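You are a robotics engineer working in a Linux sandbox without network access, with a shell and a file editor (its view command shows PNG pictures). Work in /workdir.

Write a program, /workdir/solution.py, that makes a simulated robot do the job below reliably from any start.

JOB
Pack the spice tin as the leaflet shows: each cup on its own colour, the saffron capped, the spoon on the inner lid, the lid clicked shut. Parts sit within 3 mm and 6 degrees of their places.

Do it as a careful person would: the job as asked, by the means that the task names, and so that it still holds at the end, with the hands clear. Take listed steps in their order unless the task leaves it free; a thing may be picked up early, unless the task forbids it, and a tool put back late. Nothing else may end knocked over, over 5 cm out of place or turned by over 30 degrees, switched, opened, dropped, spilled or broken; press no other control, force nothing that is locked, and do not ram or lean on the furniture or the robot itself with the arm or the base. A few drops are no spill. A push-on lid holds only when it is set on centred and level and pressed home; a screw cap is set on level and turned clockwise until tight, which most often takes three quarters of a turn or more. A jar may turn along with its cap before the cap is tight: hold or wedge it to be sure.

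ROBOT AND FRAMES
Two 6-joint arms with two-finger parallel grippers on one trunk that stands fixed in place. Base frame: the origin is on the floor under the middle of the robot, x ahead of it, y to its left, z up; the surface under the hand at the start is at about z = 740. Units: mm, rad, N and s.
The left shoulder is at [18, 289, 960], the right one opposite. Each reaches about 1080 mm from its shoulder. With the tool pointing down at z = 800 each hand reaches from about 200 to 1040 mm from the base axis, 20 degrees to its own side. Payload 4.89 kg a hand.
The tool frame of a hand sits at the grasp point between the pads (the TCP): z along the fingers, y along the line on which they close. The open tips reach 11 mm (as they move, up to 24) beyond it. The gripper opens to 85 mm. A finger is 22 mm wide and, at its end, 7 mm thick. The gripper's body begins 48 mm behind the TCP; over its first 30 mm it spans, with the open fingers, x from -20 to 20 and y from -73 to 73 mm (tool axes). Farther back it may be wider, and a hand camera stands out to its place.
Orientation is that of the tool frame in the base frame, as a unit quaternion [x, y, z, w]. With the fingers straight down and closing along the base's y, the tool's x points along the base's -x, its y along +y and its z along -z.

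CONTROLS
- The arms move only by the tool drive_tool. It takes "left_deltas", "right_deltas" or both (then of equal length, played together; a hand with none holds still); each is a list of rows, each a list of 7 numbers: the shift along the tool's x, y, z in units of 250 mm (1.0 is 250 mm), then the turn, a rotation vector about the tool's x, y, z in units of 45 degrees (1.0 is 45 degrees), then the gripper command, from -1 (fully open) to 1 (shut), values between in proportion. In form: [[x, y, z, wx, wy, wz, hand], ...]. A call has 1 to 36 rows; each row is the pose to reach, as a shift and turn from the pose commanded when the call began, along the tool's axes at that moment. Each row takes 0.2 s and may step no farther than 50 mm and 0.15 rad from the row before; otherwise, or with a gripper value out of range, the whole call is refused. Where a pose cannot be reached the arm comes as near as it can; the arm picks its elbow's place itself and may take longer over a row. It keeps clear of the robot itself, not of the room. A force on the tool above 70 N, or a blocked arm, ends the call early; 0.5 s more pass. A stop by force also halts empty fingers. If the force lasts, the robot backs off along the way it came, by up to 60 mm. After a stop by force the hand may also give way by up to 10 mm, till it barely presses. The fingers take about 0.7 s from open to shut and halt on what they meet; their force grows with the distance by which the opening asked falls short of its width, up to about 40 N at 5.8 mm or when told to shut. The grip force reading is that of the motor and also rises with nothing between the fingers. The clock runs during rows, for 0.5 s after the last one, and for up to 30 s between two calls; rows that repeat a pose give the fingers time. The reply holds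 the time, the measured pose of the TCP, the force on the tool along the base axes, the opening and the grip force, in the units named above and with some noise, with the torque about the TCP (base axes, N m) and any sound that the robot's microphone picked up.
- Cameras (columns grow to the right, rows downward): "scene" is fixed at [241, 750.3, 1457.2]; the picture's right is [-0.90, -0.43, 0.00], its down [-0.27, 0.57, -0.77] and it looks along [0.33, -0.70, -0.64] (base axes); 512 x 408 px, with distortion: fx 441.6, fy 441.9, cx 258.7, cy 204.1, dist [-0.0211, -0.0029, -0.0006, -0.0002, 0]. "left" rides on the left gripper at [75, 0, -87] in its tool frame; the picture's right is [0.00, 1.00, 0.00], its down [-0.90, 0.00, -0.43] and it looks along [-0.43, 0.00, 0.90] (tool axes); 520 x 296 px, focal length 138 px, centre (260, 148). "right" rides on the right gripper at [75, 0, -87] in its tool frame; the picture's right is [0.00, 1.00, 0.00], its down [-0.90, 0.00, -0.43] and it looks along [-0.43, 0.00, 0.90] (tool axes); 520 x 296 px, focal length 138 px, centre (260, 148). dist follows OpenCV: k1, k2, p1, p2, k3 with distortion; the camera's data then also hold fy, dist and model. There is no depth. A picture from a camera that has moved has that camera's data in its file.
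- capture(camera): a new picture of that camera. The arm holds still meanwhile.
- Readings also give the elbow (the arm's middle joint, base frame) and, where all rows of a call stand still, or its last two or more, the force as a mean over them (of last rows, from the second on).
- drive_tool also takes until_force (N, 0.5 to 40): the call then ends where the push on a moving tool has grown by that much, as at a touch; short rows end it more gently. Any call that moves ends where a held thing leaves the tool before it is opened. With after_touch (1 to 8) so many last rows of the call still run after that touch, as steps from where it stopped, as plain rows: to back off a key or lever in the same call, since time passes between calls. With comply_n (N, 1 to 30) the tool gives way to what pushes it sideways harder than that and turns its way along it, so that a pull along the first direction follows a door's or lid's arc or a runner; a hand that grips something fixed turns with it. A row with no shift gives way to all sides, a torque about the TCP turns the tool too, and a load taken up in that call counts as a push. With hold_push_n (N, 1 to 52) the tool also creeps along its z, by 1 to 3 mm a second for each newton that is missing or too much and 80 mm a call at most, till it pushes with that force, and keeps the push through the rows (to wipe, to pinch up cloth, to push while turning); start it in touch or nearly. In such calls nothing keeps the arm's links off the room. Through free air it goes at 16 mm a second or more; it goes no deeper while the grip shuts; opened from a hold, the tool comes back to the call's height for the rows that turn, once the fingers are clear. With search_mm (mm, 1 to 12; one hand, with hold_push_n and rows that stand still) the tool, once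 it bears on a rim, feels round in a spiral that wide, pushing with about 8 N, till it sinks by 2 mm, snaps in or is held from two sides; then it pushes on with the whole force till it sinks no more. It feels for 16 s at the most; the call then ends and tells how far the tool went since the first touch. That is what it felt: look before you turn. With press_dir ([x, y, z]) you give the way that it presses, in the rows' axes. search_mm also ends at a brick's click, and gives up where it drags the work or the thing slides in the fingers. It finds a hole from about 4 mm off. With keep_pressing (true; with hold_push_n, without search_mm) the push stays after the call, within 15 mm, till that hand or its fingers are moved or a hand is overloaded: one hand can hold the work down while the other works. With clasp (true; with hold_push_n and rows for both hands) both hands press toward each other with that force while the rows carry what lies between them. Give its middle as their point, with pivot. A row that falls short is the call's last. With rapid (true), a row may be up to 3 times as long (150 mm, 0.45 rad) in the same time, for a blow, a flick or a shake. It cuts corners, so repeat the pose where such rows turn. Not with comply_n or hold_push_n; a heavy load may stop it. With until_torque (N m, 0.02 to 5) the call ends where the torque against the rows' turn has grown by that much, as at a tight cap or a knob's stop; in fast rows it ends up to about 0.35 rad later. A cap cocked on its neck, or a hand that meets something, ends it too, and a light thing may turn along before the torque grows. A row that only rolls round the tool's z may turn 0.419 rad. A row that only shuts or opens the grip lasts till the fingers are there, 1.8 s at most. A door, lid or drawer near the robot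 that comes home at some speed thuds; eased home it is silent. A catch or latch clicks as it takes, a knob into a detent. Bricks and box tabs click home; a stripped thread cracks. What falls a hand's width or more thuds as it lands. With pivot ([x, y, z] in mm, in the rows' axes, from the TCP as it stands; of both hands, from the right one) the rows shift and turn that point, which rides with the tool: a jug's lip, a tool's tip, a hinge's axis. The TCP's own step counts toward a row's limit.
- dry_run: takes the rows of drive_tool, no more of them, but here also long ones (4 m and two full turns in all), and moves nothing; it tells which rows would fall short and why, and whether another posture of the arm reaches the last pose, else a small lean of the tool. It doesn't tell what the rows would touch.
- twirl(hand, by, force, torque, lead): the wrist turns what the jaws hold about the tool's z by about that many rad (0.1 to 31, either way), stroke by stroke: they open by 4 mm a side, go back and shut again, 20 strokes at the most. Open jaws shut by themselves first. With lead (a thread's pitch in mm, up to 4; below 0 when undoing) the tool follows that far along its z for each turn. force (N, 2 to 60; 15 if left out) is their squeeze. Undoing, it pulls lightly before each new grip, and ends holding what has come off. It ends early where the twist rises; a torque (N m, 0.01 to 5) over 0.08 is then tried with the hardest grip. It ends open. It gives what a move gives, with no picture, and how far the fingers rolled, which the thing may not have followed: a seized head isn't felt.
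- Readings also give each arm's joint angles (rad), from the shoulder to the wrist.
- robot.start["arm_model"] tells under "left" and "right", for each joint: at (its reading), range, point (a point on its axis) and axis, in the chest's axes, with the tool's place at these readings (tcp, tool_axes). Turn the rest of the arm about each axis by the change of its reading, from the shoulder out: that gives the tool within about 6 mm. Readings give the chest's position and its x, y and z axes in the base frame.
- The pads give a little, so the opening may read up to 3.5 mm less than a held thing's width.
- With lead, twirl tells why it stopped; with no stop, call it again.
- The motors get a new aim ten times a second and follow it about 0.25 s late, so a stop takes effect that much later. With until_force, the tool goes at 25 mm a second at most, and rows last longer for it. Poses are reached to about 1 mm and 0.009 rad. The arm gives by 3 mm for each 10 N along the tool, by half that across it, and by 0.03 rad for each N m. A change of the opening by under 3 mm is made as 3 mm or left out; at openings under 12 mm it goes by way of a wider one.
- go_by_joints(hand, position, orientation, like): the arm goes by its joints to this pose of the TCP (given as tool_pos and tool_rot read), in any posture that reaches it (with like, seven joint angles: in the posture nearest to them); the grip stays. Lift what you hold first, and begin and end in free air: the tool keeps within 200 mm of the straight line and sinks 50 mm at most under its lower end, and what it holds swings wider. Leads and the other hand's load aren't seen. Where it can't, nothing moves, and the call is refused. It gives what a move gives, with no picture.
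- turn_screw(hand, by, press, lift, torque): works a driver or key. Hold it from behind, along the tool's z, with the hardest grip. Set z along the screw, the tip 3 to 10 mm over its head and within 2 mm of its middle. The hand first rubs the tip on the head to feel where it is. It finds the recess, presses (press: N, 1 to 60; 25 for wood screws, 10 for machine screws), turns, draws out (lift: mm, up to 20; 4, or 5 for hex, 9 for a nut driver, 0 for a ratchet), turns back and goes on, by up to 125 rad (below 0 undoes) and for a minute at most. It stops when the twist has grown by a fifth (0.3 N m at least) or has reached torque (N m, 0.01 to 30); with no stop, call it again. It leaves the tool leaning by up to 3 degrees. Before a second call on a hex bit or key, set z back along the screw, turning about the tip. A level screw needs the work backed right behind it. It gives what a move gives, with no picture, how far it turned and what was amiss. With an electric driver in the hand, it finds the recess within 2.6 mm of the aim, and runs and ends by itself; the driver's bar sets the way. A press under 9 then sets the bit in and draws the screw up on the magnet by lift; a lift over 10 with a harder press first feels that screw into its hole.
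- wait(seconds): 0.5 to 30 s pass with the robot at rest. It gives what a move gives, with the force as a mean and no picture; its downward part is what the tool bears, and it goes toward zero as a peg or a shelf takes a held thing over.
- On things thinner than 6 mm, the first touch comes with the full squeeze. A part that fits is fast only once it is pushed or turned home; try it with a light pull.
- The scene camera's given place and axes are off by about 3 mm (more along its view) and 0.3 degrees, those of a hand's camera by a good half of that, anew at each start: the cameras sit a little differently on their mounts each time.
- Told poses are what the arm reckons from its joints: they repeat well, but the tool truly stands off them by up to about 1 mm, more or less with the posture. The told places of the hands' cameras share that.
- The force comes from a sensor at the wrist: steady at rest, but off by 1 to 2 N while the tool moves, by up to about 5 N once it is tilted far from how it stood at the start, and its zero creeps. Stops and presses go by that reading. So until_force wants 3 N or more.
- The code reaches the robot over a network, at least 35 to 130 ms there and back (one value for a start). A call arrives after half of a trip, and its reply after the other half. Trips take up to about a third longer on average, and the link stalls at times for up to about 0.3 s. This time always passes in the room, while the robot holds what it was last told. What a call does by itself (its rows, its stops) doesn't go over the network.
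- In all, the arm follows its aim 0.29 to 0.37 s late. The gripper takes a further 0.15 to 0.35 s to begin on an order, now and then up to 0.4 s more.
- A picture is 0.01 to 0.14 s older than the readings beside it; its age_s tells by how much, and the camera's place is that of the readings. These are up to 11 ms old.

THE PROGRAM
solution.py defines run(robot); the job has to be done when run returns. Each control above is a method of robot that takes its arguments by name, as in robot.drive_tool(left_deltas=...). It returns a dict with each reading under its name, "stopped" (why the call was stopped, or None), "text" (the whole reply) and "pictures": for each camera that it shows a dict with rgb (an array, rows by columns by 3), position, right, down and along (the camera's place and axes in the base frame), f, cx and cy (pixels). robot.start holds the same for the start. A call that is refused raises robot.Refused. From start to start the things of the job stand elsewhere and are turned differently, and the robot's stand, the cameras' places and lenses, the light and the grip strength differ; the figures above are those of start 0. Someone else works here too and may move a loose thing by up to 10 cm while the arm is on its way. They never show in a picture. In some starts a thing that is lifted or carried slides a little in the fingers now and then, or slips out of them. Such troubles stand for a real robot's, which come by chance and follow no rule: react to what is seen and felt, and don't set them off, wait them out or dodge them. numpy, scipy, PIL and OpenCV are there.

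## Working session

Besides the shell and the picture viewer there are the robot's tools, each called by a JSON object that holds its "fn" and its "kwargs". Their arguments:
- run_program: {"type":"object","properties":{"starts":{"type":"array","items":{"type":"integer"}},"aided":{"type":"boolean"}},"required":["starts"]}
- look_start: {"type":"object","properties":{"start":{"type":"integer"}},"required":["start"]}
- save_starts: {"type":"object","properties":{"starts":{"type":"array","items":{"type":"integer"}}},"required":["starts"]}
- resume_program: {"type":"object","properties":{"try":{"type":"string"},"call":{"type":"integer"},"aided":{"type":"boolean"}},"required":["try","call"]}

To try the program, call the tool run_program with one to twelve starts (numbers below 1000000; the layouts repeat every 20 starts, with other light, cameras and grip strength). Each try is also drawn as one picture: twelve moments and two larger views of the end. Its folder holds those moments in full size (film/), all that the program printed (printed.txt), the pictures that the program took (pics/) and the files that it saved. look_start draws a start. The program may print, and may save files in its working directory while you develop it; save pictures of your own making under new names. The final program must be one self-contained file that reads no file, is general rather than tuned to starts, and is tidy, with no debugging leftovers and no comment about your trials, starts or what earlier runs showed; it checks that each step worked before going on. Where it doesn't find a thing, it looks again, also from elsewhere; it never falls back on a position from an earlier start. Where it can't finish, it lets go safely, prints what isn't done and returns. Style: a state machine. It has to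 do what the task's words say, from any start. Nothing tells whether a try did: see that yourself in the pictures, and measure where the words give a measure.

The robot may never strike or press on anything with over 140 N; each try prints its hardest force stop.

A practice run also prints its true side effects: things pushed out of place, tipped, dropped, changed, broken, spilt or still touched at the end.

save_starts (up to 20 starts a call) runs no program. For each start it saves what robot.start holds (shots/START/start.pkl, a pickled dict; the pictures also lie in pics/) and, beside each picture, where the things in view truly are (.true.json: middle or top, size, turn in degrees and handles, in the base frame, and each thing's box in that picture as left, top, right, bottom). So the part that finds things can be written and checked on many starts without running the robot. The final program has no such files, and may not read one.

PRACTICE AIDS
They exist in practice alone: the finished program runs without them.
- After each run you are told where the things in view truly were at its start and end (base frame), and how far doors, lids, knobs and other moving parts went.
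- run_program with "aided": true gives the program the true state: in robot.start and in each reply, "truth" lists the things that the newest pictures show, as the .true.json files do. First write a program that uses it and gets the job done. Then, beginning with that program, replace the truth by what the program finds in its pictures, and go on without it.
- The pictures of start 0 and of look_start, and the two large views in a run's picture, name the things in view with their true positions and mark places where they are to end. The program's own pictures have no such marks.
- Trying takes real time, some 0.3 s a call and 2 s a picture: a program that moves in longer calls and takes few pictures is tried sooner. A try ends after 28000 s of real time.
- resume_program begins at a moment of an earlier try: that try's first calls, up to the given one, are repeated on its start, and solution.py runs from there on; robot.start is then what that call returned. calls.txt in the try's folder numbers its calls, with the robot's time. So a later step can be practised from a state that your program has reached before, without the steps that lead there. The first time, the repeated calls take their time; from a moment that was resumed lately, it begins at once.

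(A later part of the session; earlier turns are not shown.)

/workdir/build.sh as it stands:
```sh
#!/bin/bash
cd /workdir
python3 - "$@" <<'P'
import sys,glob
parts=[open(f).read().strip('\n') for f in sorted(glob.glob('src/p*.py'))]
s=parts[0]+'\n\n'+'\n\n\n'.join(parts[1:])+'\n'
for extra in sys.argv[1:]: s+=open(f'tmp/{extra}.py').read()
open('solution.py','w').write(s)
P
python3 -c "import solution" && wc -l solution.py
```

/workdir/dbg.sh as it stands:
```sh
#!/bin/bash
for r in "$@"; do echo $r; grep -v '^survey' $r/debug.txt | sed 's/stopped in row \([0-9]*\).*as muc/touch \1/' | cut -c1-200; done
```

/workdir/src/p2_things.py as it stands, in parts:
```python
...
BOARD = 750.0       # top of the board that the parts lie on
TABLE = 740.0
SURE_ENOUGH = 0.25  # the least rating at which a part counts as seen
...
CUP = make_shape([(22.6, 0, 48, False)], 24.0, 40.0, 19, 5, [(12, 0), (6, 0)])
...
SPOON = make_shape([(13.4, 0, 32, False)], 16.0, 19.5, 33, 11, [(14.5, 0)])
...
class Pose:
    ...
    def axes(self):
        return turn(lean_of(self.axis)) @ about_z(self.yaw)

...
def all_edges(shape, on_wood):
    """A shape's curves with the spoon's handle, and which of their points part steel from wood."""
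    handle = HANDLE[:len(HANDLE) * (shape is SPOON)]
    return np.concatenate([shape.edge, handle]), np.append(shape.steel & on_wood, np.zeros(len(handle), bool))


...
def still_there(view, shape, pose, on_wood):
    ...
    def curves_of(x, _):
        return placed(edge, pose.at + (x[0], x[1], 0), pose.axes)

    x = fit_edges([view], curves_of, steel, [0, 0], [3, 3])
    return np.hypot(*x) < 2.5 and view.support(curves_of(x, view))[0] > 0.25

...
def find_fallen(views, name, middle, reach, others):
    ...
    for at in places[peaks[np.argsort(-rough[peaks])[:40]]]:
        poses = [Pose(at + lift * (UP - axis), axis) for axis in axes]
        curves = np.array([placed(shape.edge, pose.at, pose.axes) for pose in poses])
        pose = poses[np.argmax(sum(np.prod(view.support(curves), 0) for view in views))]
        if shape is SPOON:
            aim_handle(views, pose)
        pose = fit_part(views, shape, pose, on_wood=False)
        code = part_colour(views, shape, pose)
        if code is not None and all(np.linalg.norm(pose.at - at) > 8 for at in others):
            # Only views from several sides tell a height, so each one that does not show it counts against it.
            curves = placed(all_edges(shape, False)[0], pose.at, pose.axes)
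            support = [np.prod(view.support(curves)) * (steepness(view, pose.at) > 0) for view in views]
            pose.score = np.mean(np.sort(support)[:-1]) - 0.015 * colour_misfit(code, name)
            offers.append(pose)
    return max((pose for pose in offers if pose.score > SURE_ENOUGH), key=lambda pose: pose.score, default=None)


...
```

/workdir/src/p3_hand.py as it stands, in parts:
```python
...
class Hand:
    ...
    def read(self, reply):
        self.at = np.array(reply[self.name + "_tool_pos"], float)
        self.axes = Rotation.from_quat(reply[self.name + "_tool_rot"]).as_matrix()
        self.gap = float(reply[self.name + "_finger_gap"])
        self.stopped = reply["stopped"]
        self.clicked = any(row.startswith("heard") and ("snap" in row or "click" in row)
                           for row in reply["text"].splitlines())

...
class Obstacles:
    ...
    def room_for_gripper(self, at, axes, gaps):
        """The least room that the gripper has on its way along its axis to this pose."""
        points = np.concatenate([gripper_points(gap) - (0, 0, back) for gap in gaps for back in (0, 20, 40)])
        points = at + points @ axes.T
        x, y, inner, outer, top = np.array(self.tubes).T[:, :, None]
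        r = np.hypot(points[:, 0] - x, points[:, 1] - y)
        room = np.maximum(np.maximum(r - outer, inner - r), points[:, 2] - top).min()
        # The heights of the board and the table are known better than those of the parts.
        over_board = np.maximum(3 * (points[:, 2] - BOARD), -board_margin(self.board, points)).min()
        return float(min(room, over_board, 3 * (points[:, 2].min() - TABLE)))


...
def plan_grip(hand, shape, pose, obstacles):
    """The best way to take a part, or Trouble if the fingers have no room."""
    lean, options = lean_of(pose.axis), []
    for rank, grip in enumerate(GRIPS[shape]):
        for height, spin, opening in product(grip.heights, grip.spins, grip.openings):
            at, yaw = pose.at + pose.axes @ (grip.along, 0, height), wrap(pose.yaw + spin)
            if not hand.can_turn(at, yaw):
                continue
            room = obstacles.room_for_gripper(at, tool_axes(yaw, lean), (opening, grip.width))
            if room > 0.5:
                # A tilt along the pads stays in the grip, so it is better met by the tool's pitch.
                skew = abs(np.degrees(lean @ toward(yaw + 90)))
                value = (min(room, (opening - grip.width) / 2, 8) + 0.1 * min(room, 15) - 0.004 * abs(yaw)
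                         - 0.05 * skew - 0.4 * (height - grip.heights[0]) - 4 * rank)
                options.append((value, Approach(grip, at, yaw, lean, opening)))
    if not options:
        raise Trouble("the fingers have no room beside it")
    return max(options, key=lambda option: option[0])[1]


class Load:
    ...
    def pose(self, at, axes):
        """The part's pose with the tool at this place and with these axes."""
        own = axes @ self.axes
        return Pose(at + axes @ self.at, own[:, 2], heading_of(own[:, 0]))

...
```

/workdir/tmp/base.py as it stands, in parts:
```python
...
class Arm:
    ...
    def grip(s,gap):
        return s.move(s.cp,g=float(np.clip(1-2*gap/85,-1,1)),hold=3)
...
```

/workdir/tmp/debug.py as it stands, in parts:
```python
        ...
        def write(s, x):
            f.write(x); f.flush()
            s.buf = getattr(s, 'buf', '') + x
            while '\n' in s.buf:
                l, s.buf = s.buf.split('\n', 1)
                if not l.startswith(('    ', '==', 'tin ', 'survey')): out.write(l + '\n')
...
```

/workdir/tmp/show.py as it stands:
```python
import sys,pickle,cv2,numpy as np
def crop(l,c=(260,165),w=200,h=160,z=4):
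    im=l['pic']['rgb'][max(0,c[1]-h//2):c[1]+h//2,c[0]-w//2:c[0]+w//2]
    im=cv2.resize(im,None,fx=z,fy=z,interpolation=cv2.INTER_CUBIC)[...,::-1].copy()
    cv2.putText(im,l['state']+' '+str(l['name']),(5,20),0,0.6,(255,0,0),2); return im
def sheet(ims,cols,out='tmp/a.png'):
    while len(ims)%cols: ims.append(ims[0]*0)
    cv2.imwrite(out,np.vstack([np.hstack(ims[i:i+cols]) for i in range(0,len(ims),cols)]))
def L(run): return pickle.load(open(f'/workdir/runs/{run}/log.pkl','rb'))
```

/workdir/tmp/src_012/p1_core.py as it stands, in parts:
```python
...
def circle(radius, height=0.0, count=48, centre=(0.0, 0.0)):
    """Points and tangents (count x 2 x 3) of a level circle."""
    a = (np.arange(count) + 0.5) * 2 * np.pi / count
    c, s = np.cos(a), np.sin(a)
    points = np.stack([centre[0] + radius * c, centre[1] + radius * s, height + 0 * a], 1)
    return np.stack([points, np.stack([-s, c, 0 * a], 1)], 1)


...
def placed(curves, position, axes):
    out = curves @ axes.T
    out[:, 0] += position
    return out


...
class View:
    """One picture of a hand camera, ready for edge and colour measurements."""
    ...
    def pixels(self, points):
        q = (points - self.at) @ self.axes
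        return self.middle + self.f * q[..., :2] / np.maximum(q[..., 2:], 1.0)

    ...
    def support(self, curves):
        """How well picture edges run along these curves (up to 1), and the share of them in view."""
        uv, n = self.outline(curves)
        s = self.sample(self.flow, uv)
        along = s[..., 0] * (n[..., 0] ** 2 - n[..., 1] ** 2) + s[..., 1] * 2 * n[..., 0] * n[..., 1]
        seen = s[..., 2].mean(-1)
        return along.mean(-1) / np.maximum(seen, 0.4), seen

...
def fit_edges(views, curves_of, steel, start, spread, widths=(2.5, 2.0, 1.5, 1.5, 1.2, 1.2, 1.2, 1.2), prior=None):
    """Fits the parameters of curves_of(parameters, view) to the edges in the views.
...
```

```bash
cd /workdir && ./dbg.sh runs/013_start11 | tail -22 | head -8; ./dbg.sh runs/013_start4 | head -16; cat > tmp/v1.py <<'E'
import sys; sys.path.insert(0,'tmp')
from show import *; from data import *
ns=lib('p0_head','p1_core','p2_things','p3_hand'); globals().update({k:v for k,v in ns.items() if not k.startswith('__')})
np.set_printoptions(precision=2,suppress=True)
A=L('013_start11')
ims=[]
for l in [l for l in A if l['state']=='pick' and l['name']=='spoon'][:2]:
    v=View(l['pic'],l['gap'],l['mount']); p=Pose(*l['loose']['spoon'])
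    edge,steel=all_edges(SPOON,True)
    cv=lambda x,_: placed(edge,p.at+(x[0],x[1],0),p.axes)
    x=fit_edges([v],cv,steel,[0,0],[3,3]); print(x,v.support(cv(x,v)))
    im=crop(l)
    for u in v.pixels(cv([0,0],v)[:,0]): cv2.circle(im,(int((u[0]+.5-160)*4),int((u[1]+.5-85)*4)),1,(0,255,0),-1)
    ims.append(im)
sheet(ims,2)
E
python3 tmp/v1.py
```

```text
spoon: it has been moved
== spoon (right) call 416 t=699 pic 125
    located [381.6 -11.1 764.9] tilt 39.2 yaw 88.6 sc 0.75 TRUE [385.2 -15.8 750. ] tilt 35 yaw 82.0 z [722.0, 777.0]
    grip w 32 at [-7.8  5.5 11.6] yaw -61 lean [-22.6 -32.1   0. ] open 48
spoon: it has been moved
== spoon (right) call 437 t=731 pic 132
    located [381.4 -11.2 765.1] tilt 39.3 yaw 88.5 sc 0.75 TRUE [385.2 -15.8 750. ] tilt 35 yaw 82.0 z [722.0, 777.0]
    grip w 32 at [-7.8  5.5 11.6] yaw -61 lean [-22.6 -32.2   0. ] open 48
runs/013_start4
tin [540.1  59.7 808. ] tilt 0.0 yaw -0.0 sc 0.76 TRUE [540.  60. 779.] tilt 0 yaw -90.0 z [750.0, 808.0] [array([ 0.2,  1.4, -3.8]), array([ 0.3,  0.1, -2.7])]
== saffron (left) call 39 t=65 pic 17
    located [326.7  95.  785.1] tilt 15.9 yaw 0.0 sc 0.85 TRUE [334.  95. 766.] tilt 17 yaw -33.0 z [737.0, 795.0]
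    grip w 48 at [-0.4  0.   1.3] yaw 80 lean [ -1.4 -15.8   0. ] open 68
    lift call 53 t=100.0
    ! call 64 [538.6  59.7 796.7] F [ 0.4 -0.1  0.5] Tq [20. 30. 20.] gap 47.5 t 119.0 touch 13 []
    fit [538.6  59.8 794. ] tilt 1.3 yaw -90.0 sc 0.84 d [-0.4  0.   0. ] TRUE [539.  60. 774.] tilt 0 yaw -113.0 z [754.0, 794.0]
== cap (right) call 75 t=141 pic 26
    located [670.3 -60.7 762.3] tilt 0.0 yaw -1.3 sc 0.66 TRUE [670. -60. 756.] tilt 0 yaw 90.0 z [750.0, 763.0]
    grip w 53 at [ 0.  0. 13.] yaw -1 lean [0. 0. 0.] open 70
    lift call 91 t=168.4
    ! call 102 [540.4  59.9 810.6] F [-0.2 -0.1  1.7] Tq [ 20. -60.  10.] gap 54.4 t 184.1 stopped in row 10 (right hand): the force on the tool changed by as mu []
    ! call 103 [540.3  60.3 809.3] F [ 0.4  0.  11.7] Tq [-170.   30.    0.] gap 54.4 t 186.4  ['heard: snap']
    press (14,) [540.3  60.3 809.3] F [ 0.4  0.  11.7] Tq [-170.   30.    0.]
    fit [540.   59.7 797. ] tilt 0.5 yaw -90.7 sc 0.52 d [ 0.5 -0.1  0.5] TRUE [540.  60. 790.] tilt 0 yaw 86.0 z [784.0, 797.0]
[-0.7   3.28] (np.float64(0.7193535668415427), np.float32(1.0))
[-0.68  2.89] (np.float64(0.7304462550393357), np.float32(1.0))
```

View /workdir/tmp/a.png

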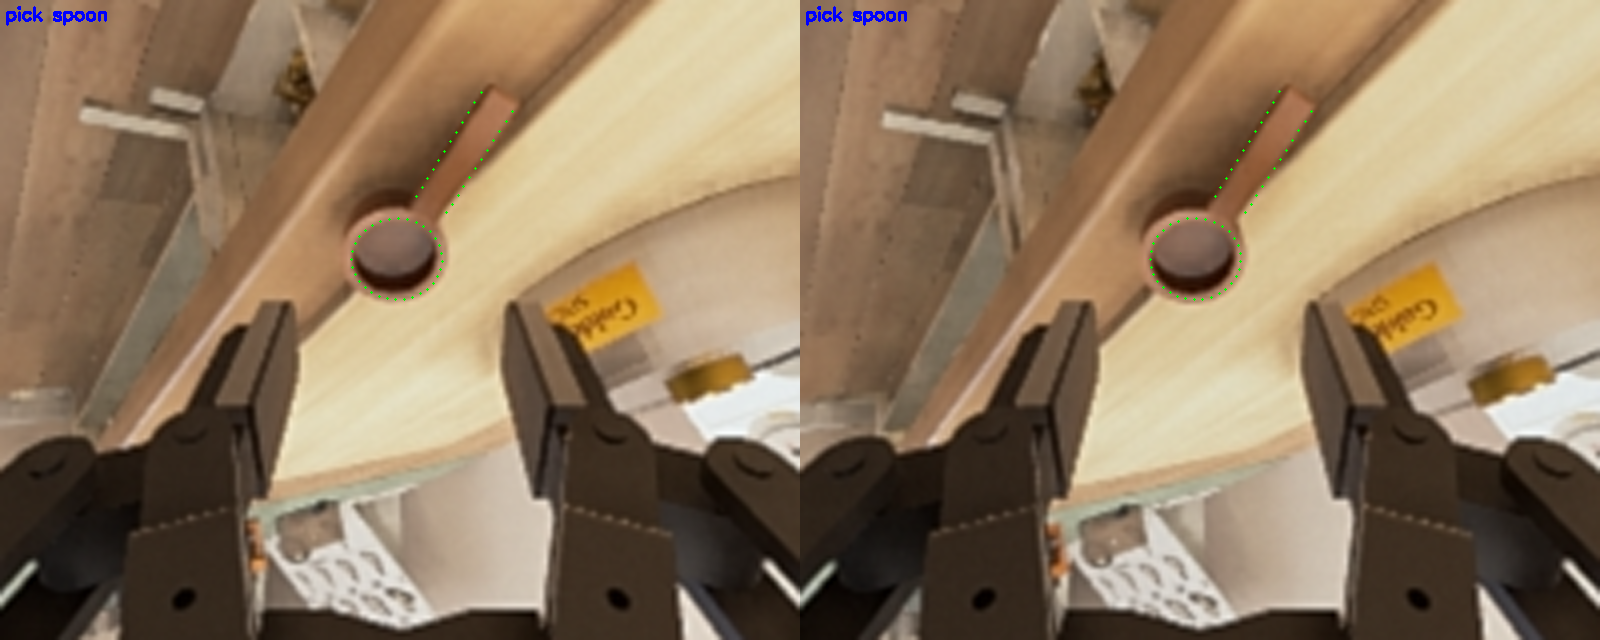

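```bash
cd /workdir && python3 - <<'E'
s=open('src/p2_things.py').read()
s=s.replace('''        return placed(edge, pose.at + (x[0], x[1], 0), pose.axes)

    x = fit_edges([view], curves_of, steel, [0, 0], [3, 3])
    return np.hypot(*x) < 2.5 and''','''        return placed(edge, pose.at + view.axes[:, :2] @ x, pose.axes)

    x = fit_edges([view], curves_of, steel, [0, 0], [3, 3])
    return np.hypot(*x) < 3.5 and''')
open('src/p2_things.py','w').write(s)
s=open('src/p3_hand.py').read()
s=s.replace("np.maximum(3 * (points[:, 2] - BOARD)","np.maximum(4 * (points[:, 2] - BOARD)").replace("3 * (points[:, 2].min() - TABLE)","4 * (points[:, 2].min() - TABLE)").replace("0.4 * (height - grip.heights[0])","0.5 * (height - grip.heights[0])")
open('src/p3_hand.py','w').write(s)
E
./build.sh debug drop
```

```text
1498 solution.py
```

{"fn": "run_program", "kwargs": {"starts": [11,18,5,6], "aided": true}}

```text
start 11: the program ran to its end; ended at 628 s after 344 calls; force stops 0; side effects: none; picture: runs/014_start11/film.png
truly, at the start (base frame, mm): turmeric cup middle [446.0, -129.0, 770.0], turned -162.0 degrees; ginger cup middle [405.0, 327.0, 770.0], turned 172.0 degrees; pepper cup middle [405.0, -303.0, 770.0], turned -76.0 degrees; cardamom cup middle [599.0, 113.0, 770.0], turned -79.0 degrees; cinnamon cup middle [496.0, -253.0, 770.0], turned -5.0 degrees; sugar cup middle [720.0, 80.0, 770.0], turned -83.0 degrees; saffron cup middle [454.0, 193.0, 770.0], turned -129.0 degrees; flat inner lid middle [569.0, -410.0, 758.0], turned 106.0 degrees; spice spoon middle [388.0, 3.0, 750.0], turned 84.0 degrees; small cup lid middle [720.0, -160.0, 756.0], turned 90.0 degrees; spice tin lid middle [667.0, 272.0, 779.0], turned 1.0 degrees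; spice tin middle [590.0, -40.0, 779.0], turned -90.0 degrees; spice board middle [585.0, -40.0, 745.0], turned -90.0 degrees
truly, at the end (base frame, mm): turmeric cup middle [446.0, -129.0, 770.0], turned -162.0 degrees; ginger cup middle [405.0, 327.0, 770.0], turned 172.0 degrees; pepper cup middle [405.0, -303.0, 770.0], turned -76.0 degrees; cardamom cup middle [599.0, 113.0, 770.0], turned -79.0 degrees; cinnamon cup middle [560.0, -91.0, 783.0], turned -12.0 degrees; sugar cup middle [720.0, 80.0, 770.0], turned -83.0 degrees; saffron cup middle [590.0, -41.0, 774.0], turned -132.0 degrees; flat inner lid middle [569.0, -410.0, 758.0], turned 106.0 degrees; spice spoon middle [388.0, 3.0, 750.0], turned 83.0 degrees; small cup lid middle [590.0, -41.0, 790.0], turned 165.0 degrees; spice tin lid middle [667.0, 272.0, 779.0], turned 1.0 degrees
saffron: let go for practice
cap: let go for practice
cinnamon: let go for practice
cinnamon: it is not where it was seen
cinnamon: the fingers have no room beside it
cinnamon: the fingers have no room beside it
cinnamon: the fingers have no room beside it
cinnamon: the fingers have no room beside it
cinnamon: it is not where it was seen
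cinnamon: the fingers have no room beside it
Not done: cinnamon, cardamom, pepper, ginger, turmeric, sugar, inner lid, spoon, lid

start 18: the program ran to its end; ended at 931 s after 483 calls; force stops 0; side effects: none; picture: runs/014_start18/film.png
truly, at the start (base frame, mm): turmeric cup middle [626.0, -301.0, 770.0], turned 4.0 degrees; ginger cup middle [484.0, 299.0, 766.0], turned 10.0 degrees; pepper cup middle [485.0, -410.0, 766.0], turned -105.0 degrees; cardamom cup middle [594.0, 138.0, 770.0], turned 6.0 degrees; cinnamon cup middle [545.0, -276.0, 770.0], turned 133.0 degrees; sugar cup middle [541.0, 13.0, 770.0], turned 100.0 degrees; saffron cup middle [577.0, 263.0, 770.0], turned 118.0 degrees; flat inner lid middle [785.0, -384.0, 758.0], turned 77.0 degrees; spice spoon middle [487.0, 119.0, 750.0], turned 85.0 degrees; small cup lid middle [820.0, -160.0, 756.0], turned 90.0 degrees; spice tin lid middle [738.0, 313.0, 779.0], turned -85.0 degrees; spice tin middle [690.0, -40.0, 779.0], turned -90.0 degrees; spice board middle [685.0, -40.0, 745.0], turned -90.0 degrees
truly, at the end (base frame, mm): turmeric cup middle [626.0, -301.0, 770.0], turned 4.0 degrees; ginger cup middle [484.0, 299.0, 766.0], turned 10.0 degrees; pepper cup middle [485.0, -410.0, 766.0], turned -105.0 degrees; cardamom cup middle [658.0, 17.0, 783.0], turned 17.0 degrees; cinnamon cup middle [722.0, 17.0, 774.0], turned -149.0 degrees; sugar cup middle [541.0, 13.0, 770.0], turned 100.0 degrees; saffron cup middle [691.0, -39.0, 774.0], turned 75.0 degrees; flat inner lid middle [785.0, -384.0, 758.0], turned 77.0 degrees; spice spoon middle [487.0, 119.0, 750.0], turned 85.0 degrees; small cup lid middle [691.0, -39.0, 790.0], turned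 -13.0 degrees; spice tin lid middle [738.0, 313.0, 779.0], turned -85.0 degrees
saffron: let go for practice
cap: let go for practice
cinnamon: let go for practice
cardamom: let go for practice
cardamom: it is not where it was seen
cardamom: it is not where it was seen
cardamom: it is not where it was seen
cardamom: it is not where it was seen
cardamom: it is not where it was seen
cardamom: it is not where it was seen
cardamom: it is not where it was seen
Not done: cardamom, pepper, ginger, turmeric, sugar, inner lid, spoon, lid

start 5: the program ran to its end; ended at 525 s after 265 calls; force stops 0; side effects: none; picture: runs/014_start5/film.png
truly, at the start (base frame, mm): turmeric cup middle [571.0, -444.0, 770.0], turned 13.0 degrees; ginger cup middle [537.0, 100.0, 770.0], turned 144.0 degrees; pepper cup middle [483.0, -250.0, 766.0], turned -151.0 degrees; cardamom cup middle [510.0, 226.0, 770.0], turned -17.0 degrees; cinnamon cup middle [569.0, -305.0, 770.0], turned 100.0 degrees; sugar cup middle [544.0, 21.0, 770.0], turned -10.0 degrees; saffron cup middle [558.0, 385.0, 766.0], turned 53.0 degrees; flat inner lid middle [749.0, -331.0, 758.0], turned 81.0 degrees; spice spoon middle [526.0, -67.0, 760.0], turned -141.0 degrees; small cup lid middle [820.0, -160.0, 756.0], turned 90.0 degrees; spice tin lid middle [754.0, 273.0, 779.0], turned 76.0 degrees; spice tin middle [690.0, -40.0, 779.0], turned -90.0 degrees; spice board middle [685.0, -40.0, 745.0], turned -90.0 degrees
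truly, at the end (base frame, mm): turmeric cup middle [571.0, -444.0, 770.0], turned 13.0 degrees; ginger cup middle [537.0, 100.0, 770.0], turned 144.0 degrees; pepper cup middle [483.0, -250.0, 766.0], turned -151.0 degrees; cardamom cup middle [510.0, 226.0, 770.0], turned -17.0 degrees; cinnamon cup middle [569.0, -305.0, 770.0], turned 100.0 degrees; sugar cup middle [546.0, 21.0, 770.0], turned -10.0 degrees; saffron cup middle [690.0, -38.0, 774.0], turned 39.0 degrees; flat inner lid middle [749.0, -331.0, 758.0], turned 81.0 degrees; spice spoon middle [526.0, -67.0, 760.0], turned -141.0 degrees; spice tin lid middle [754.0, 273.0, 779.0], turned 76.0 degrees
saffron: let go for practice
cap: let go for practice
cap: the fingers did not shut on it
cap: the fingers met something on their way down
cap: the fingers met something on their way down
cap: the fingers met something on their way down
cap: the fingers met something on their way down
cap: the fingers met something on their way down
cap: the fingers met something on their way down
Not done: cap, cinnamon, cardamom, pepper, ginger, turmeric, sugar, inner lid, spoon, lid

start 6: the program ran to its end; ended at 1157 s after 779 calls; force stops 0; side effects: none; picture: runs/014_start6/film.png
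truly, at the start (base frame, mm): turmeric cup middle [515.0, -151.0, 770.0], turned -17.0 degrees; ginger cup middle [505.0, 18.0, 770.0], turned 174.0 degrees; pepper cup middle [482.0, -47.0, 766.0], turned -85.0 degrees; cardamom cup middle [535.0, 298.0, 770.0], turned -17.0 degrees; cinnamon cup middle [506.0, -291.0, 770.0], turned -13.0 degrees; sugar cup middle [820.0, 230.0, 770.0], turned -83.0 degrees; saffron cup middle [533.0, 385.0, 770.0], turned -60.0 degrees; flat inner lid middle [728.0, -183.0, 758.0], turned 170.0 degrees; spice spoon middle [517.0, 214.0, 760.0], turned 119.0 degrees; small cup lid middle [820.0, -10.0, 756.0], turned 90.0 degrees; spice tin lid middle [729.0, 424.0, 779.0], turned -97.0 degrees; spice tin middle [690.0, 110.0, 779.0], turned -90.0 degrees; spice board middle [685.0, 110.0, 745.0], turned -90.0 degrees
truly, at the end (base frame, mm): turmeric cup middle [515.0, -151.0, 770.0], turned -17.0 degrees; ginger cup middle [505.0, 18.0, 770.0], turned 174.0 degrees; pepper cup middle [481.0, -47.0, 765.0], turned -85.0 degrees; cardamom cup middle [535.0, 298.0, 770.0], turned -17.0 degrees; cinnamon cup middle [506.0, -291.0, 770.0], turned -13.0 degrees; sugar cup middle [820.0, 230.0, 770.0], turned -83.0 degrees; saffron cup middle [692.0, 110.0, 774.0], turned -61.0 degrees; flat inner lid middle [728.0, -183.0, 758.0], turned 170.0 degrees; spice spoon middle [517.0, 214.0, 760.0], turned 119.0 degrees; small cup lid middle [691.0, 106.0, 800.0], turned -168.0 degrees; spice tin lid middle [729.0, 424.0, 779.0], turned -97.0 degrees; wiper cage middle [720.0, -700.0, 775.0], turned -90.0 degrees
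saffron: let go for practice
cap: let go for practice
cap: it has been moved
cap: this hand does not reach it
cap: it does not go into its place
cap: it does not go into its place
cap: it does not go into its place
cap: it does not go into its place
cap: it does not go into its place
cap: it does not go into its place
cap: it does not go into its place
Not done: cap, cinnamon, cardamom, pepper, ginger, turmeric, sugar, inner lid, spoon, lid
```

```bash
cd /workdir; for s in 11 18 5 6; do ./dbg.sh runs/014_start$s | grep -v 'lift call\|press (\|^tin\|fit \[\|! call.*touch\|! call.*as mu' | cut -c1-150 | head -42 | sed 's/yaw [-0-9.]* sc/sc/; s/: let go for practice//'; done
```

```text
runs/014_start11
== saffron (left) call 39 t=64 pic 17
    located [455.3 193.7 789.3] tilt 0.0 sc 0.93 TRUE [454. 193. 770.] tilt 0 yaw -129.0 z [750.0, 790.0]
    grip w 48 at [0.  0.  1.3] yaw 0 lean [0. 0. 0.] open 68
    DROP row 9 of 9 [590.4 -39.7 864.3]
saffron
== saffron (right) call 65 t=114 pic 22
    fallen pic 22 [590.6 -40.6 793.4] tilt 2.3 sc 0.87 TRUE [589. -41. 774.] tilt 0 yaw -132.0 z [754.0, 794.0]
    fallen pic 25 [590.  -40.8 794.4] tilt 1.1 sc 0.84 TRUE [589. -41. 774.] tilt 0 yaw -132.0 z [754.0, 794.0]
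== cap (right) call 78 t=144 pic 28
    located [ 720.6 -159.8  763. ] tilt 0.0 sc 0.62 TRUE [ 720. -160.  756.] tilt 0 yaw 90.0 z [750.0, 763.0]
    grip w 53 at [ 0.  0. 10.] yaw -1 lean [0. 0. 0.] open 70
    DROP row 1 of 9 [645.8 -90.  845. ]
cap
== cap (right) call 101 t=183 pic 33
    fallen pic 33 [ 698.9 -136.2  762.7] tilt 1.1 sc 0.65 TRUE [ 699. -137.  756.] tilt 0 yaw 98.0 z [750.0, 763.0]
    located [ 699.6 -136.9  762.6] tilt 0.0 sc 0.67 TRUE [ 699. -137.  756.] tilt 0 yaw 98.0 z [750.0, 763.0]
    grip w 53 at [ 0.  0. 10.] yaw -1 lean [0. 0. 0.] open 70
    ! call 130 [590.8 -39.6 806.6] F [-2.6 -1.8 13.6] Tq [20. 60. 10.] gap 53.5 t 239.3  ['heard: snap']
== cinnamon (right) call 140 t=255 pic 45
    located [ 496.7 -252.7  790.1] tilt 0.0 sc 0.91 TRUE [ 496. -253.  770.] tilt 0 yaw -5.0 z [750.0, 790.0]
    grip w 48 at [0.  0.  1.3] yaw 0 lean [0. 0. 0.] open 68
    DROP row 6 of 10 [622.   15.8 864.9]
cinnamon
== cinnamon (right) call 162 t=291 pic 50
    fallen pic 50 [560.  -81.  796.6] tilt 21.5 sc 0.32 TRUE [560. -91. 783.] tilt 62 yaw -12.0 z [750.0, 817.0]
    fallen pic 53 None TRUE [560. -91. 783.] tilt 62 yaw -12.0 z [750.0, 817.0]
    fallen pic 56 None TRUE [560. -91. 783.] tilt 62 yaw -12.0 z [750.0, 817.0]
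cinnamon: it is not where it was seen
== cinnamon (left) call 202 t=362 pic 67
    fallen pic 67 [563.8 -80.6 794. ] tilt 29.8 sc 0.35 TRUE [560. -91. 783.] tilt 62 yaw -12.0 z [750.0, 817.0]
    fallen pic 70 [624.7  12.3 781.5] tilt 24.6 sc 0.28 TRUE [560. -91. 783.] tilt 62 yaw -12.0 z [750.0, 817.0]
    fallen pic 73 None TRUE [560. -91. 783.] tilt 62 yaw -12.0 z [750.0, 817.0]
    fallen pic 76 [627.7  18.7 776.2] tilt 22.4 sc 0.30 TRUE [560. -91. 783.] tilt 62 yaw -12.0 z [750.0, 817.0]
    located [627.7  18.7 776.2] tilt 22.4 sc 0.30 TRUE [560. -91. 783.] tilt 62 yaw -12.0 z [750.0, 817.0]
cinnamon: the fingers have no room beside it
== cinnamon (left) call 233 t=431 pic 79
    fallen pic 79 None TRUE [560. -91. 783.] tilt 62 yaw -12.0 z [750.0, 817.0]
    fallen pic 82 [624.2   7.7 772.2] tilt 27.7 sc 0.36 TRUE [560. -91. 783.] tilt 62 yaw -12.0 z [750.0, 817.0]
    located [624.2   7.7 772.2] tilt 27.7 sc 0.36 TRUE [560. -91. 783.] tilt 62 yaw -12.0 z [750.0, 817.0]
cinnamon: the fingers have no room beside it
== cinnamon (left) call 252 t=462 pic 85
runs/014_start18
== saffron (left) call 39 t=64 pic 17
    located [577.6 263.7 789.3] tilt 0.0 sc 0.94 TRUE [577. 263. 770.] tilt 0 yaw 118.0 z [750.0, 790.0]
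    grip w 48 at [0.  0.  1.3] yaw 0 lean [0. 0. 0.] open 68
    DROP row 3 of 11 [649.1  71.5 864. ]
saffron
== saffron (left) call 61 t=106 pic 22
    fallen pic 22 [612.5 170.9 790.2] tilt 0.3 sc 0.91 TRUE [612. 171. 770.] tilt 0 yaw 116.0 z [750.0, 790.0]
    located [612.5 171.1 789.4] tilt 0.0 sc 0.91 TRUE [612. 171. 770.] tilt 0 yaw 116.0 z [750.0, 790.0]
    grip w 48 at [0.  0.  1.3] yaw 40 lean [0. 0. 0.] open 68
== cap (right) call 100 t=180 pic 34
    located [ 820.1 -159.4  762.7] tilt 0.0 sc 0.63 TRUE [ 820. -160.  756.] tilt 0 yaw 90.0 z [750.0, 763.0]
    grip w 53 at [ 0.  0. 10.] yaw -1 lean [0. 0. 0.] open 70
    DROP row 8 of 9 [690.  -39.5 844.7]
cap
== cap (right) call 124 t=220 pic 39
    fallen pic 39 [708.4 -52.6 784.9] tilt 30.8 sc 0.38 TRUE [709. -54. 790.] tilt 40 yaw 36.0 z [763.0, 817.0]
    fallen pic 42 [708.8 -52.5 791.4] tilt 27.2 sc 0.31 TRUE [709. -54. 790.] tilt 40 yaw 36.0 z [763.0, 817.0]
    located [708.8 -52.5 791.4] tilt 27.2 sc 0.31 TRUE [709. -54. 790.] tilt 40 yaw 36.0 z [763.0, 817.0]
    grip w 53 at [ 2.4 -3.9  8.9] yaw -31 lean [23.2 14.3 -0. ] open 70
    ! call 162 [690.5 -37.7 798.4] F [-5.   0.  20.9] Tq [-120.    0.   30.] gap 52.9 t 289.5  ['heard: snap']
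== cinnamon (right) call 172 t=304 pic 51
    located [ 544.9 -275.3  790.2] tilt 0.0 sc 0.92 TRUE [ 545. -276.  770.] tilt 0 yaw 133.0 z [750.0, 790.0]
    grip w 48 at [0.  0.  1.3] yaw 0 lean [0. 0. 0.] open 68
    DROP row 2 of 11 [ 649.4 -112.   862.8]
cinnamon
== cinnamon (right) call 196 t=341 pic 56
    fallen pic 56 [ 596.9 -205.4  791.3] tilt 2.2 sc 0.93 TRUE [ 597. -207.  770.] tilt 0 yaw 151.0 z [750.0, 790.0]
    located [ 596.9 -206.5  790.1] tilt 0.0 sc 0.92 TRUE [ 597. -207.  770.] tilt 0 yaw 151.0 z [750.0, 790.0]
    grip w 48 at [0.  0.  1.3] yaw 0 lean [0. 0. 0.] open 68
== cardamom (right) call 232 t=410 pic 68
    located [588.3 119.  790.3] tilt 0.0 sc 0.92 TRUE [588. 119. 770.] tilt 0 yaw -3.0 z [750.0, 790.0]
    grip w 48 at [0.  0.  1.3] yaw 0 lean [0. 0. 0.] open 68
    DROP row 4 of 8 [752.2 -40.2 863.5]
cardamom
== cardamom (right) call 255 t=446 pic 73
    fallen pic 73 None TRUE [658.  17. 783.] tilt 85 yaw 17.0 z [748.0, 817.0]
    fallen pic 76 None TRUE [658.  17. 783.] tilt 85 yaw 17.0 z [748.0, 817.0]
cardamom: it is not where it was seen
== cardamom (right) call 291 t=517 pic 87
    fallen pic 87 None TRUE [658.  17. 783.] tilt 85 yaw 17.0 z [748.0, 817.0]
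    fallen pic 90 None TRUE [658.  17. 783.] tilt 85 yaw 17.0 z [748.0, 817.0]
runs/014_start5
== saffron (left) call 39 t=65 pic 17
    located [558.2 392.  785.8] tilt 20.4 sc 0.93 TRUE [558. 385. 766.] tilt 19 yaw 53.0 z [736.0, 796.0]
    grip w 48 at [0.  0.5 1.2] yaw -0 lean [-20.4   0.5   0. ] open 68
    DROP row 8 of 13 [679.5 -11.7 864.1]
saffron
== saffron (right) call 63 t=115 pic 22
    fallen pic 22 [635.9 109.9 792.3] tilt 2.1 sc 0.88 TRUE [634. 109. 770.] tilt 0 yaw 41.0 z [750.0, 790.0]
    located [633.8 181.3 790.3] tilt 0.0 sc 0.94 TRUE [634. 181. 770.] tilt 0 yaw 39.0 z [750.0, 790.0]
    grip w 48 at [0.  0.  1.3] yaw 0 lean [0. 0. 0.] open 68
== cap (right) call 106 t=198 pic 37
    located [ 819.8 -159.3  762.2] tilt 0.0 sc 0.56 TRUE [ 820. -160.  756.] tilt 0 yaw 90.0 z [750.0, 763.0]
    grip w 53 at [ 0.  0. 10.] yaw -1 lean [0. 0. 0.] open 70
    DROP row 3 of 7 [689.7 -37.7 845.1]
cap
== cap (right) call 130 t=236 pic 42
    fallen pic 42 [672.2  28.1 825. ] tilt 27.5 sc 0.33 TRUE [ 810. -145.  756.] tilt 180 yaw -11.0 z [750.0, 763.0]
    fallen pic 45 [634.8   6.6 823.2] tilt 29.1 sc 0.35 TRUE [ 810. -145.  756.] tilt 180 yaw -11.0 z [750.0, 763.0]
    fallen pic 48 [543.1  24.3 782.1] tilt 21.1 sc 0.43 TRUE [ 810. -145.  756.] tilt 180 yaw -11.0 z [750.0, 763.0]
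    fallen pic 51 [543.7  19.4 778.7] tilt 28.7 sc 0.45 TRUE [ 810. -145.  756.] tilt 180 yaw -11.0 z [750.0, 763.0]
    located [543.7  19.4 778.7] tilt 28.7 sc 0.45 TRUE [ 810. -145.  756.] tilt 180 yaw -11.0 z [750.0, 763.0]
    grip w 53 at [-0.3 -4.8  8.8] yaw -90 lean [28.6 -2.   0. ] open 64
cap: the fingers did not shut on it
== cap (right) call 168 t=330 pic 55
    fallen pic 55 [545.9  20.3 777.5] tilt 34.2 sc 0.43 TRUE [ 810. -145.  756.] tilt 180 yaw -11.0 z [750.0, 763.0]
    located [545.9  20.3 777.5] tilt 34.2 sc 0.43 TRUE [ 810. -145.  756.] tilt 180 yaw -11.0 z [750.0, 763.0]
    grip w 53 at [-0.5 -7.3 10.7] yaw 90 lean [34.2 -2.2  0. ] open 59
cap: the fingers met something on their way down
== cap (right) call 183 t=359 pic 59
    fallen pic 59 [546.3  20.5 777. ] tilt 33.0 sc 0.45 TRUE [ 810. -145.  756.] tilt 180 yaw -11.0 z [750.0, 763.0]
    located [546.3  20.5 777. ] tilt 33.0 sc 0.45 TRUE [ 810. -145.  756.] tilt 180 yaw -11.0 z [750.0, 763.0]
    grip w 53 at [-0.2 -5.4  8.4] yaw 90 lean [32.9 -1.4  0. ] open 59
cap: the fingers met something on their way down
== cap (right) call 199 t=392 pic 63
    fallen pic 63 [546.1  20.6 777.6] tilt 32.5 sc 0.42 TRUE [ 810. -145.  756.] tilt 180 yaw -11.0 z [750.0, 763.0]
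    located [546.1  20.6 777.6] tilt 32.5 sc 0.42 TRUE [ 810. -145.  756.] tilt 180 yaw -11.0 z [750.0, 763.0]
    grip w 53 at [-0.1 -5.4  8.4] yaw 90 lean [32.5 -0.6  0. ] open 59
cap: the fingers met something on their way down
== cap (right) call 216 t=427 pic 67
    fallen pic 67 [546.1  20.7 777.1] tilt 33.2 sc 0.44 TRUE [ 810. -145.  756.] tilt 180 yaw -11.0 z [750.0, 763.0]
    located [546.1  20.7 777.1] tilt 33.2 sc 0.44 TRUE [ 810. -145.  756.] tilt 180 yaw -11.0 z [750.0, 763.0]
    grip w 53 at [-0.1 -5.5  8.4] yaw 90 lean [33.2 -0.9  0. ] open 59
runs/014_start6
== saffron (left) call 39 t=67 pic 17
    located [531.8 385.2 790. ] tilt 0.0 sc 0.95 TRUE [533. 385. 770.] tilt 0 yaw -60.0 z [750.0, 790.0]
    grip w 48 at [0.  0.  1.3] yaw 0 lean [0. 0. 0.] open 68
    DROP row 3 of 11 [644.  210.1 863.6]
saffron
== saffron (left) call 61 t=109 pic 22
    fallen pic 22 [613.9 275.6 790.2] tilt 0.9 sc 0.89 TRUE [615. 276. 770.] tilt 0 yaw -60.0 z [750.0, 790.0]
    located [614.1 276.1 790. ] tilt 0.0 sc 0.94 TRUE [615. 276. 770.] tilt 0 yaw -60.0 z [750.0, 790.0]
    grip w 48 at [0.  0.  1.3] yaw 0 lean [0. 0. 0.] open 68
== cap (left) call 96 t=179 pic 34
    located [819.   -9.3 762.3] tilt 0.0 sc 0.75 TRUE [820. -10. 756.] tilt 0 yaw 90.0 z [750.0, 763.0]
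    grip w 53 at [ 0.  0. 10.] yaw -1 lean [0. 0. 0.] open 70
    DROP row 4 of 12 [730.5  73.6 844.7]
cap
== cap (left) call 118 t=214 pic 39
    fallen pic 39 [808.6   2.4 761.1] tilt 2.5 sc 0.63 TRUE [810.   1. 756.] tilt 180 yaw 35.0 z [750.0, 763.0]
    located [808.2   1.9 763.3] tilt 0.0 sc 0.64 TRUE [810.   1. 756.] tilt 180 yaw 35.0 z [750.0, 763.0]
    grip w 53 at [ 0.  0. 10.] yaw -9 lean [0. 0. 0.] open 70
cap: it has been moved
== cap (left) call 143 t=265 pic 49
cap: this hand does not reach it
== cap (right) call 162 t=297 pic 55
    located [828.1 -65.  763.6] tilt 0.0 sc 0.68 TRUE [829. -65. 756.] tilt 180 yaw 37.0 z [750.0, 763.0]
    grip w 53 at [ 0.  0. 10.] yaw -0 lean [0. 0. 0.] open 70
cap: it does not go into its place
    set_down call 239
== cap (left) call 254 t=429 pic 64
    located [625.1 -40.3 763.1] tilt 0.0 sc 0.59 TRUE [626. -41. 756.] tilt 180 yaw -61.0 z [750.0, 763.0]
    grip w 53 at [ 0.  0. 10.] yaw 1 lean [0. 0. 0.] open 70
cap: it does not go into its place
    set_down call 337
== cap (left) call 350 t=560 pic 73
    located [784.7 -20.7 763.2] tilt 0.0 sc 0.65 TRUE [786. -21. 756.] tilt 180 yaw -152.0 z [750.0, 763.0]
    grip w 53 at [ 0.  0. 10.] yaw -19 lean [0. 0. 0.] open 70
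cap: it does not go into its place
    set_down call 421
== cap (left) call 434 t=679 pic 82
    located [784.1 -20.5 763.2] tilt 0.0 sc 0.70 TRUE [785. -21. 756.] tilt 180 yaw 138.0 z [750.0, 763.0]
    grip w 53 at [ 0.  0. 10.] yaw -20 lean [0. 0. 0.] open 70
cap: it does not go into its place
    set_down call 513
```

```bash
cd /workdir && cat > tmp/v1.py <<'E'
import sys; sys.path.insert(0,'tmp')
from show import *
A=L('014_start11'); B=L('014_start18'); C=L('014_start6')
ims=[crop(A[i],w=240,h=170,z=3) for i in (53,54,55)]+[crop(B[i],w=240,h=170,z=3) for i in (87,88,89)]+[crop(B[i],w=240,h=170,z=3) for i in (42,43)]+[crop(C[55],w=240,h=170,z=3)]
sheet(ims,3)
E
python3 tmp/v1.py
```

```text
(no output)
```

View /workdir/tmp/a.png

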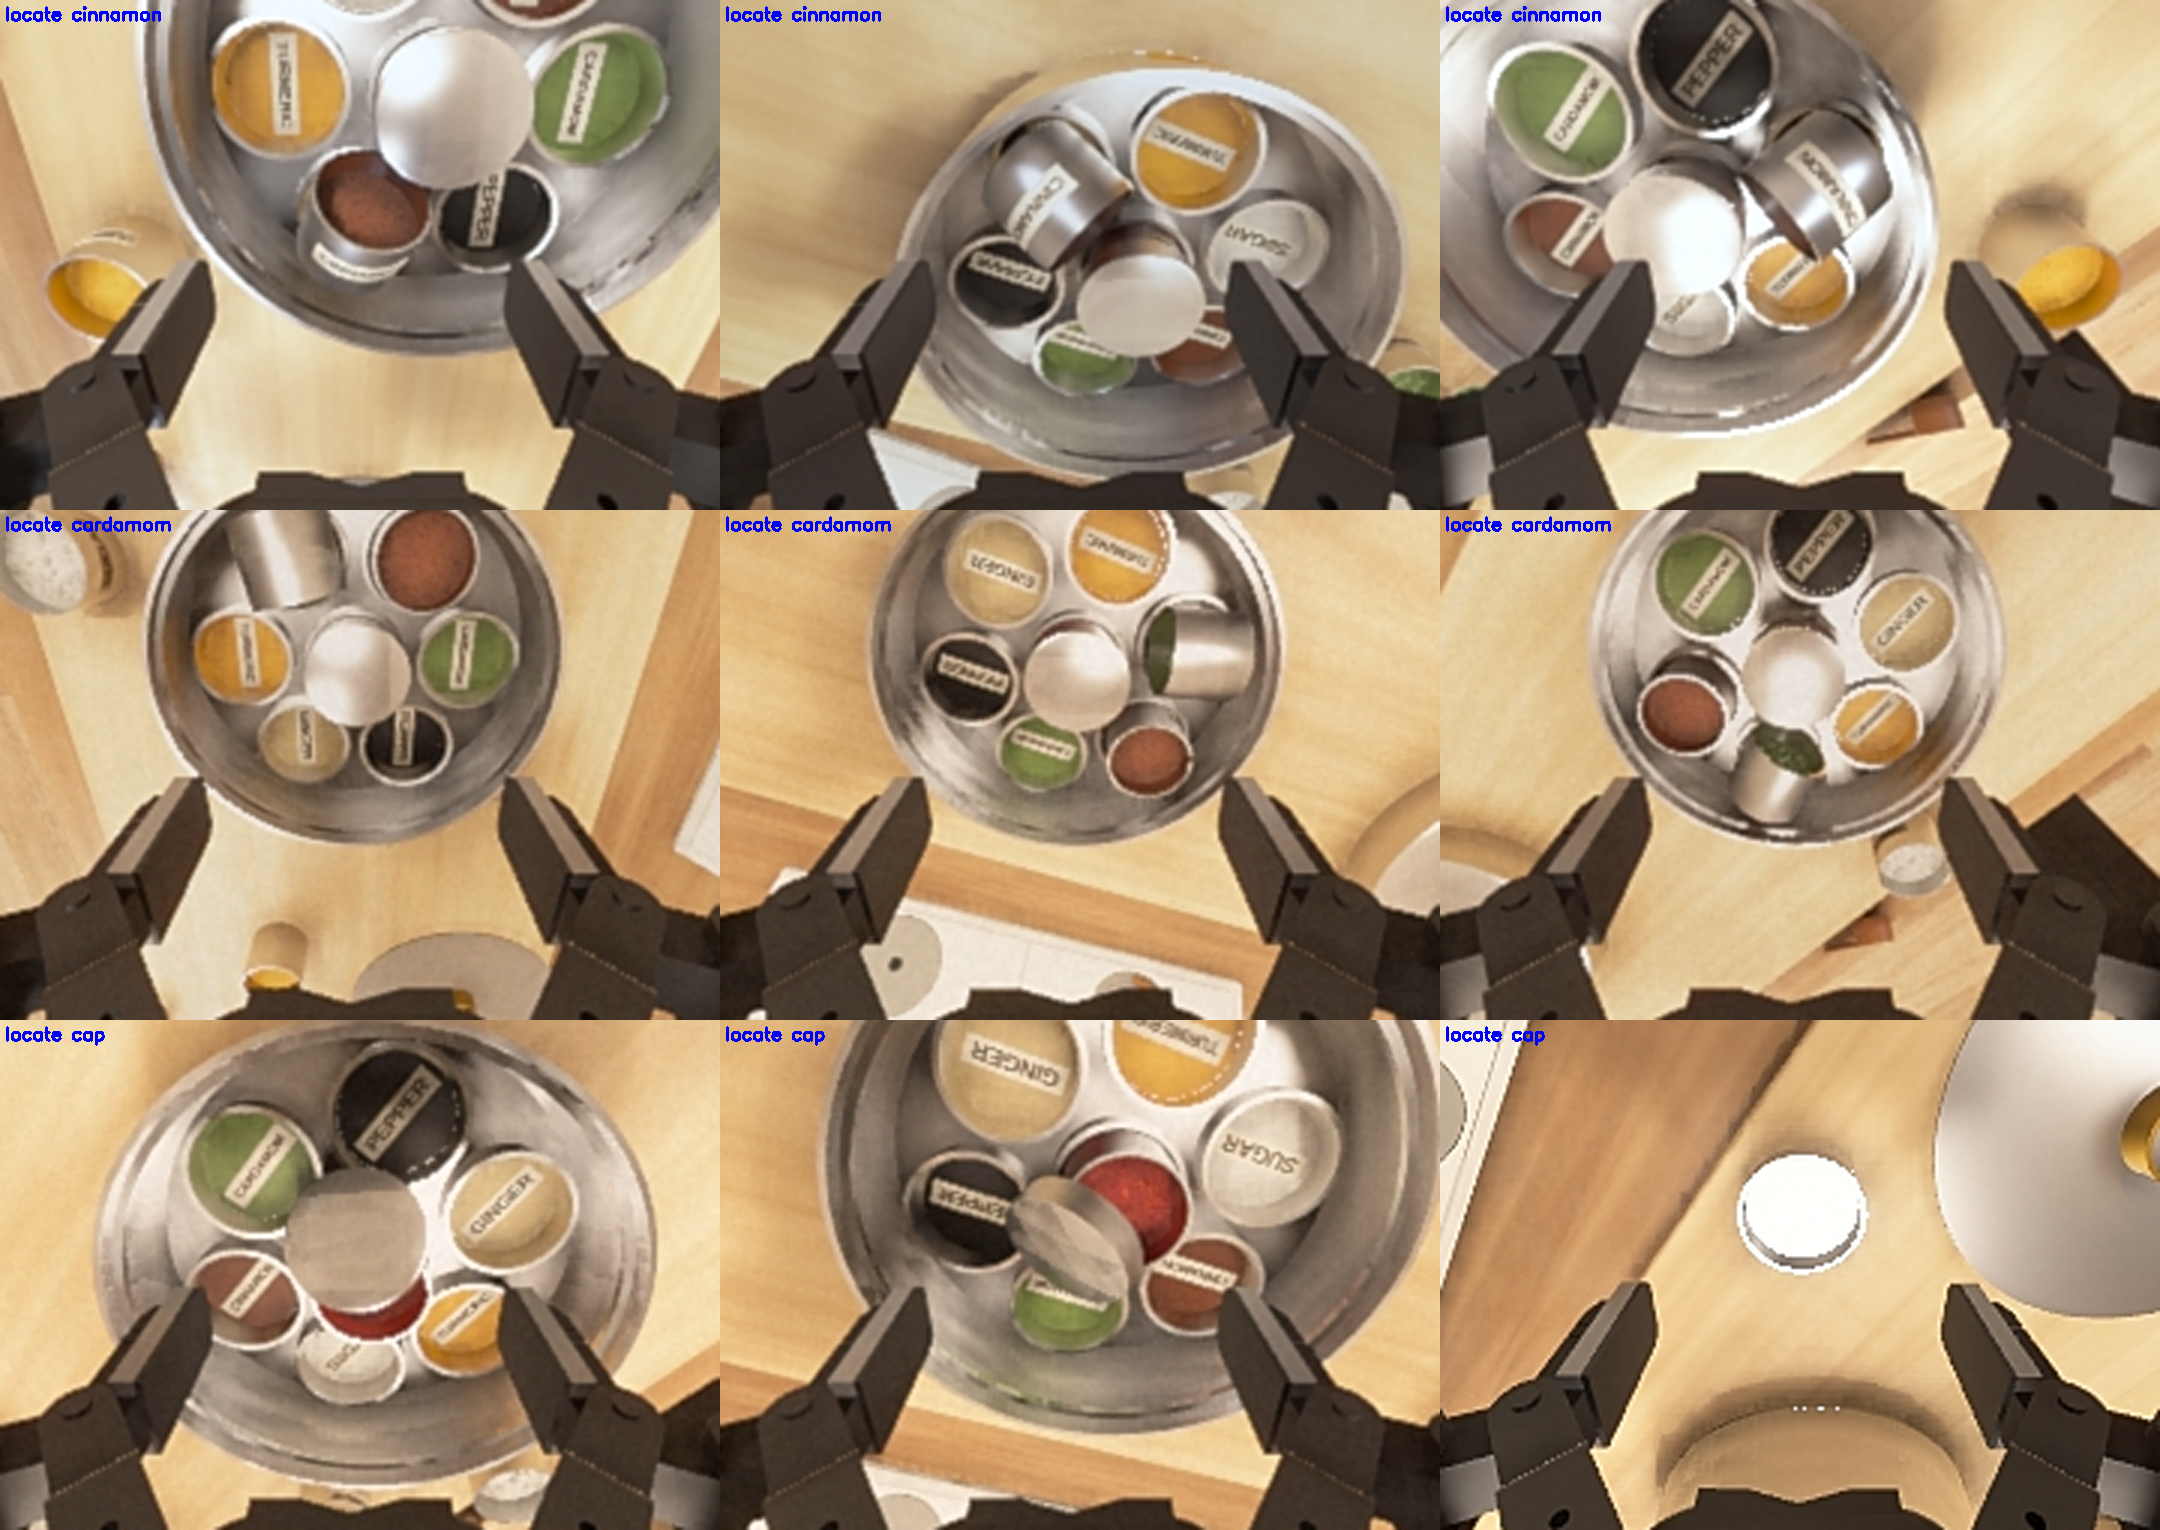

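```bash
cd /workdir && python3 - <<'E'
s=open('src/p2_things.py').read()
s=s.replace("np.linalg.norm(pose.at - at) > 8 for at in others","np.linalg.norm(pose.at - at) > 14 for at in others")
s=s.replace("return max((pose for pose in offers if pose.score > SURE_ENOUGH)","return max((pose for pose in offers if pose.score > (0.42 if shape is CUP else 0.3))")
open('src/p2_things.py','w').write(s)
E
./build.sh debug
```

```text
1477 solution.py
```

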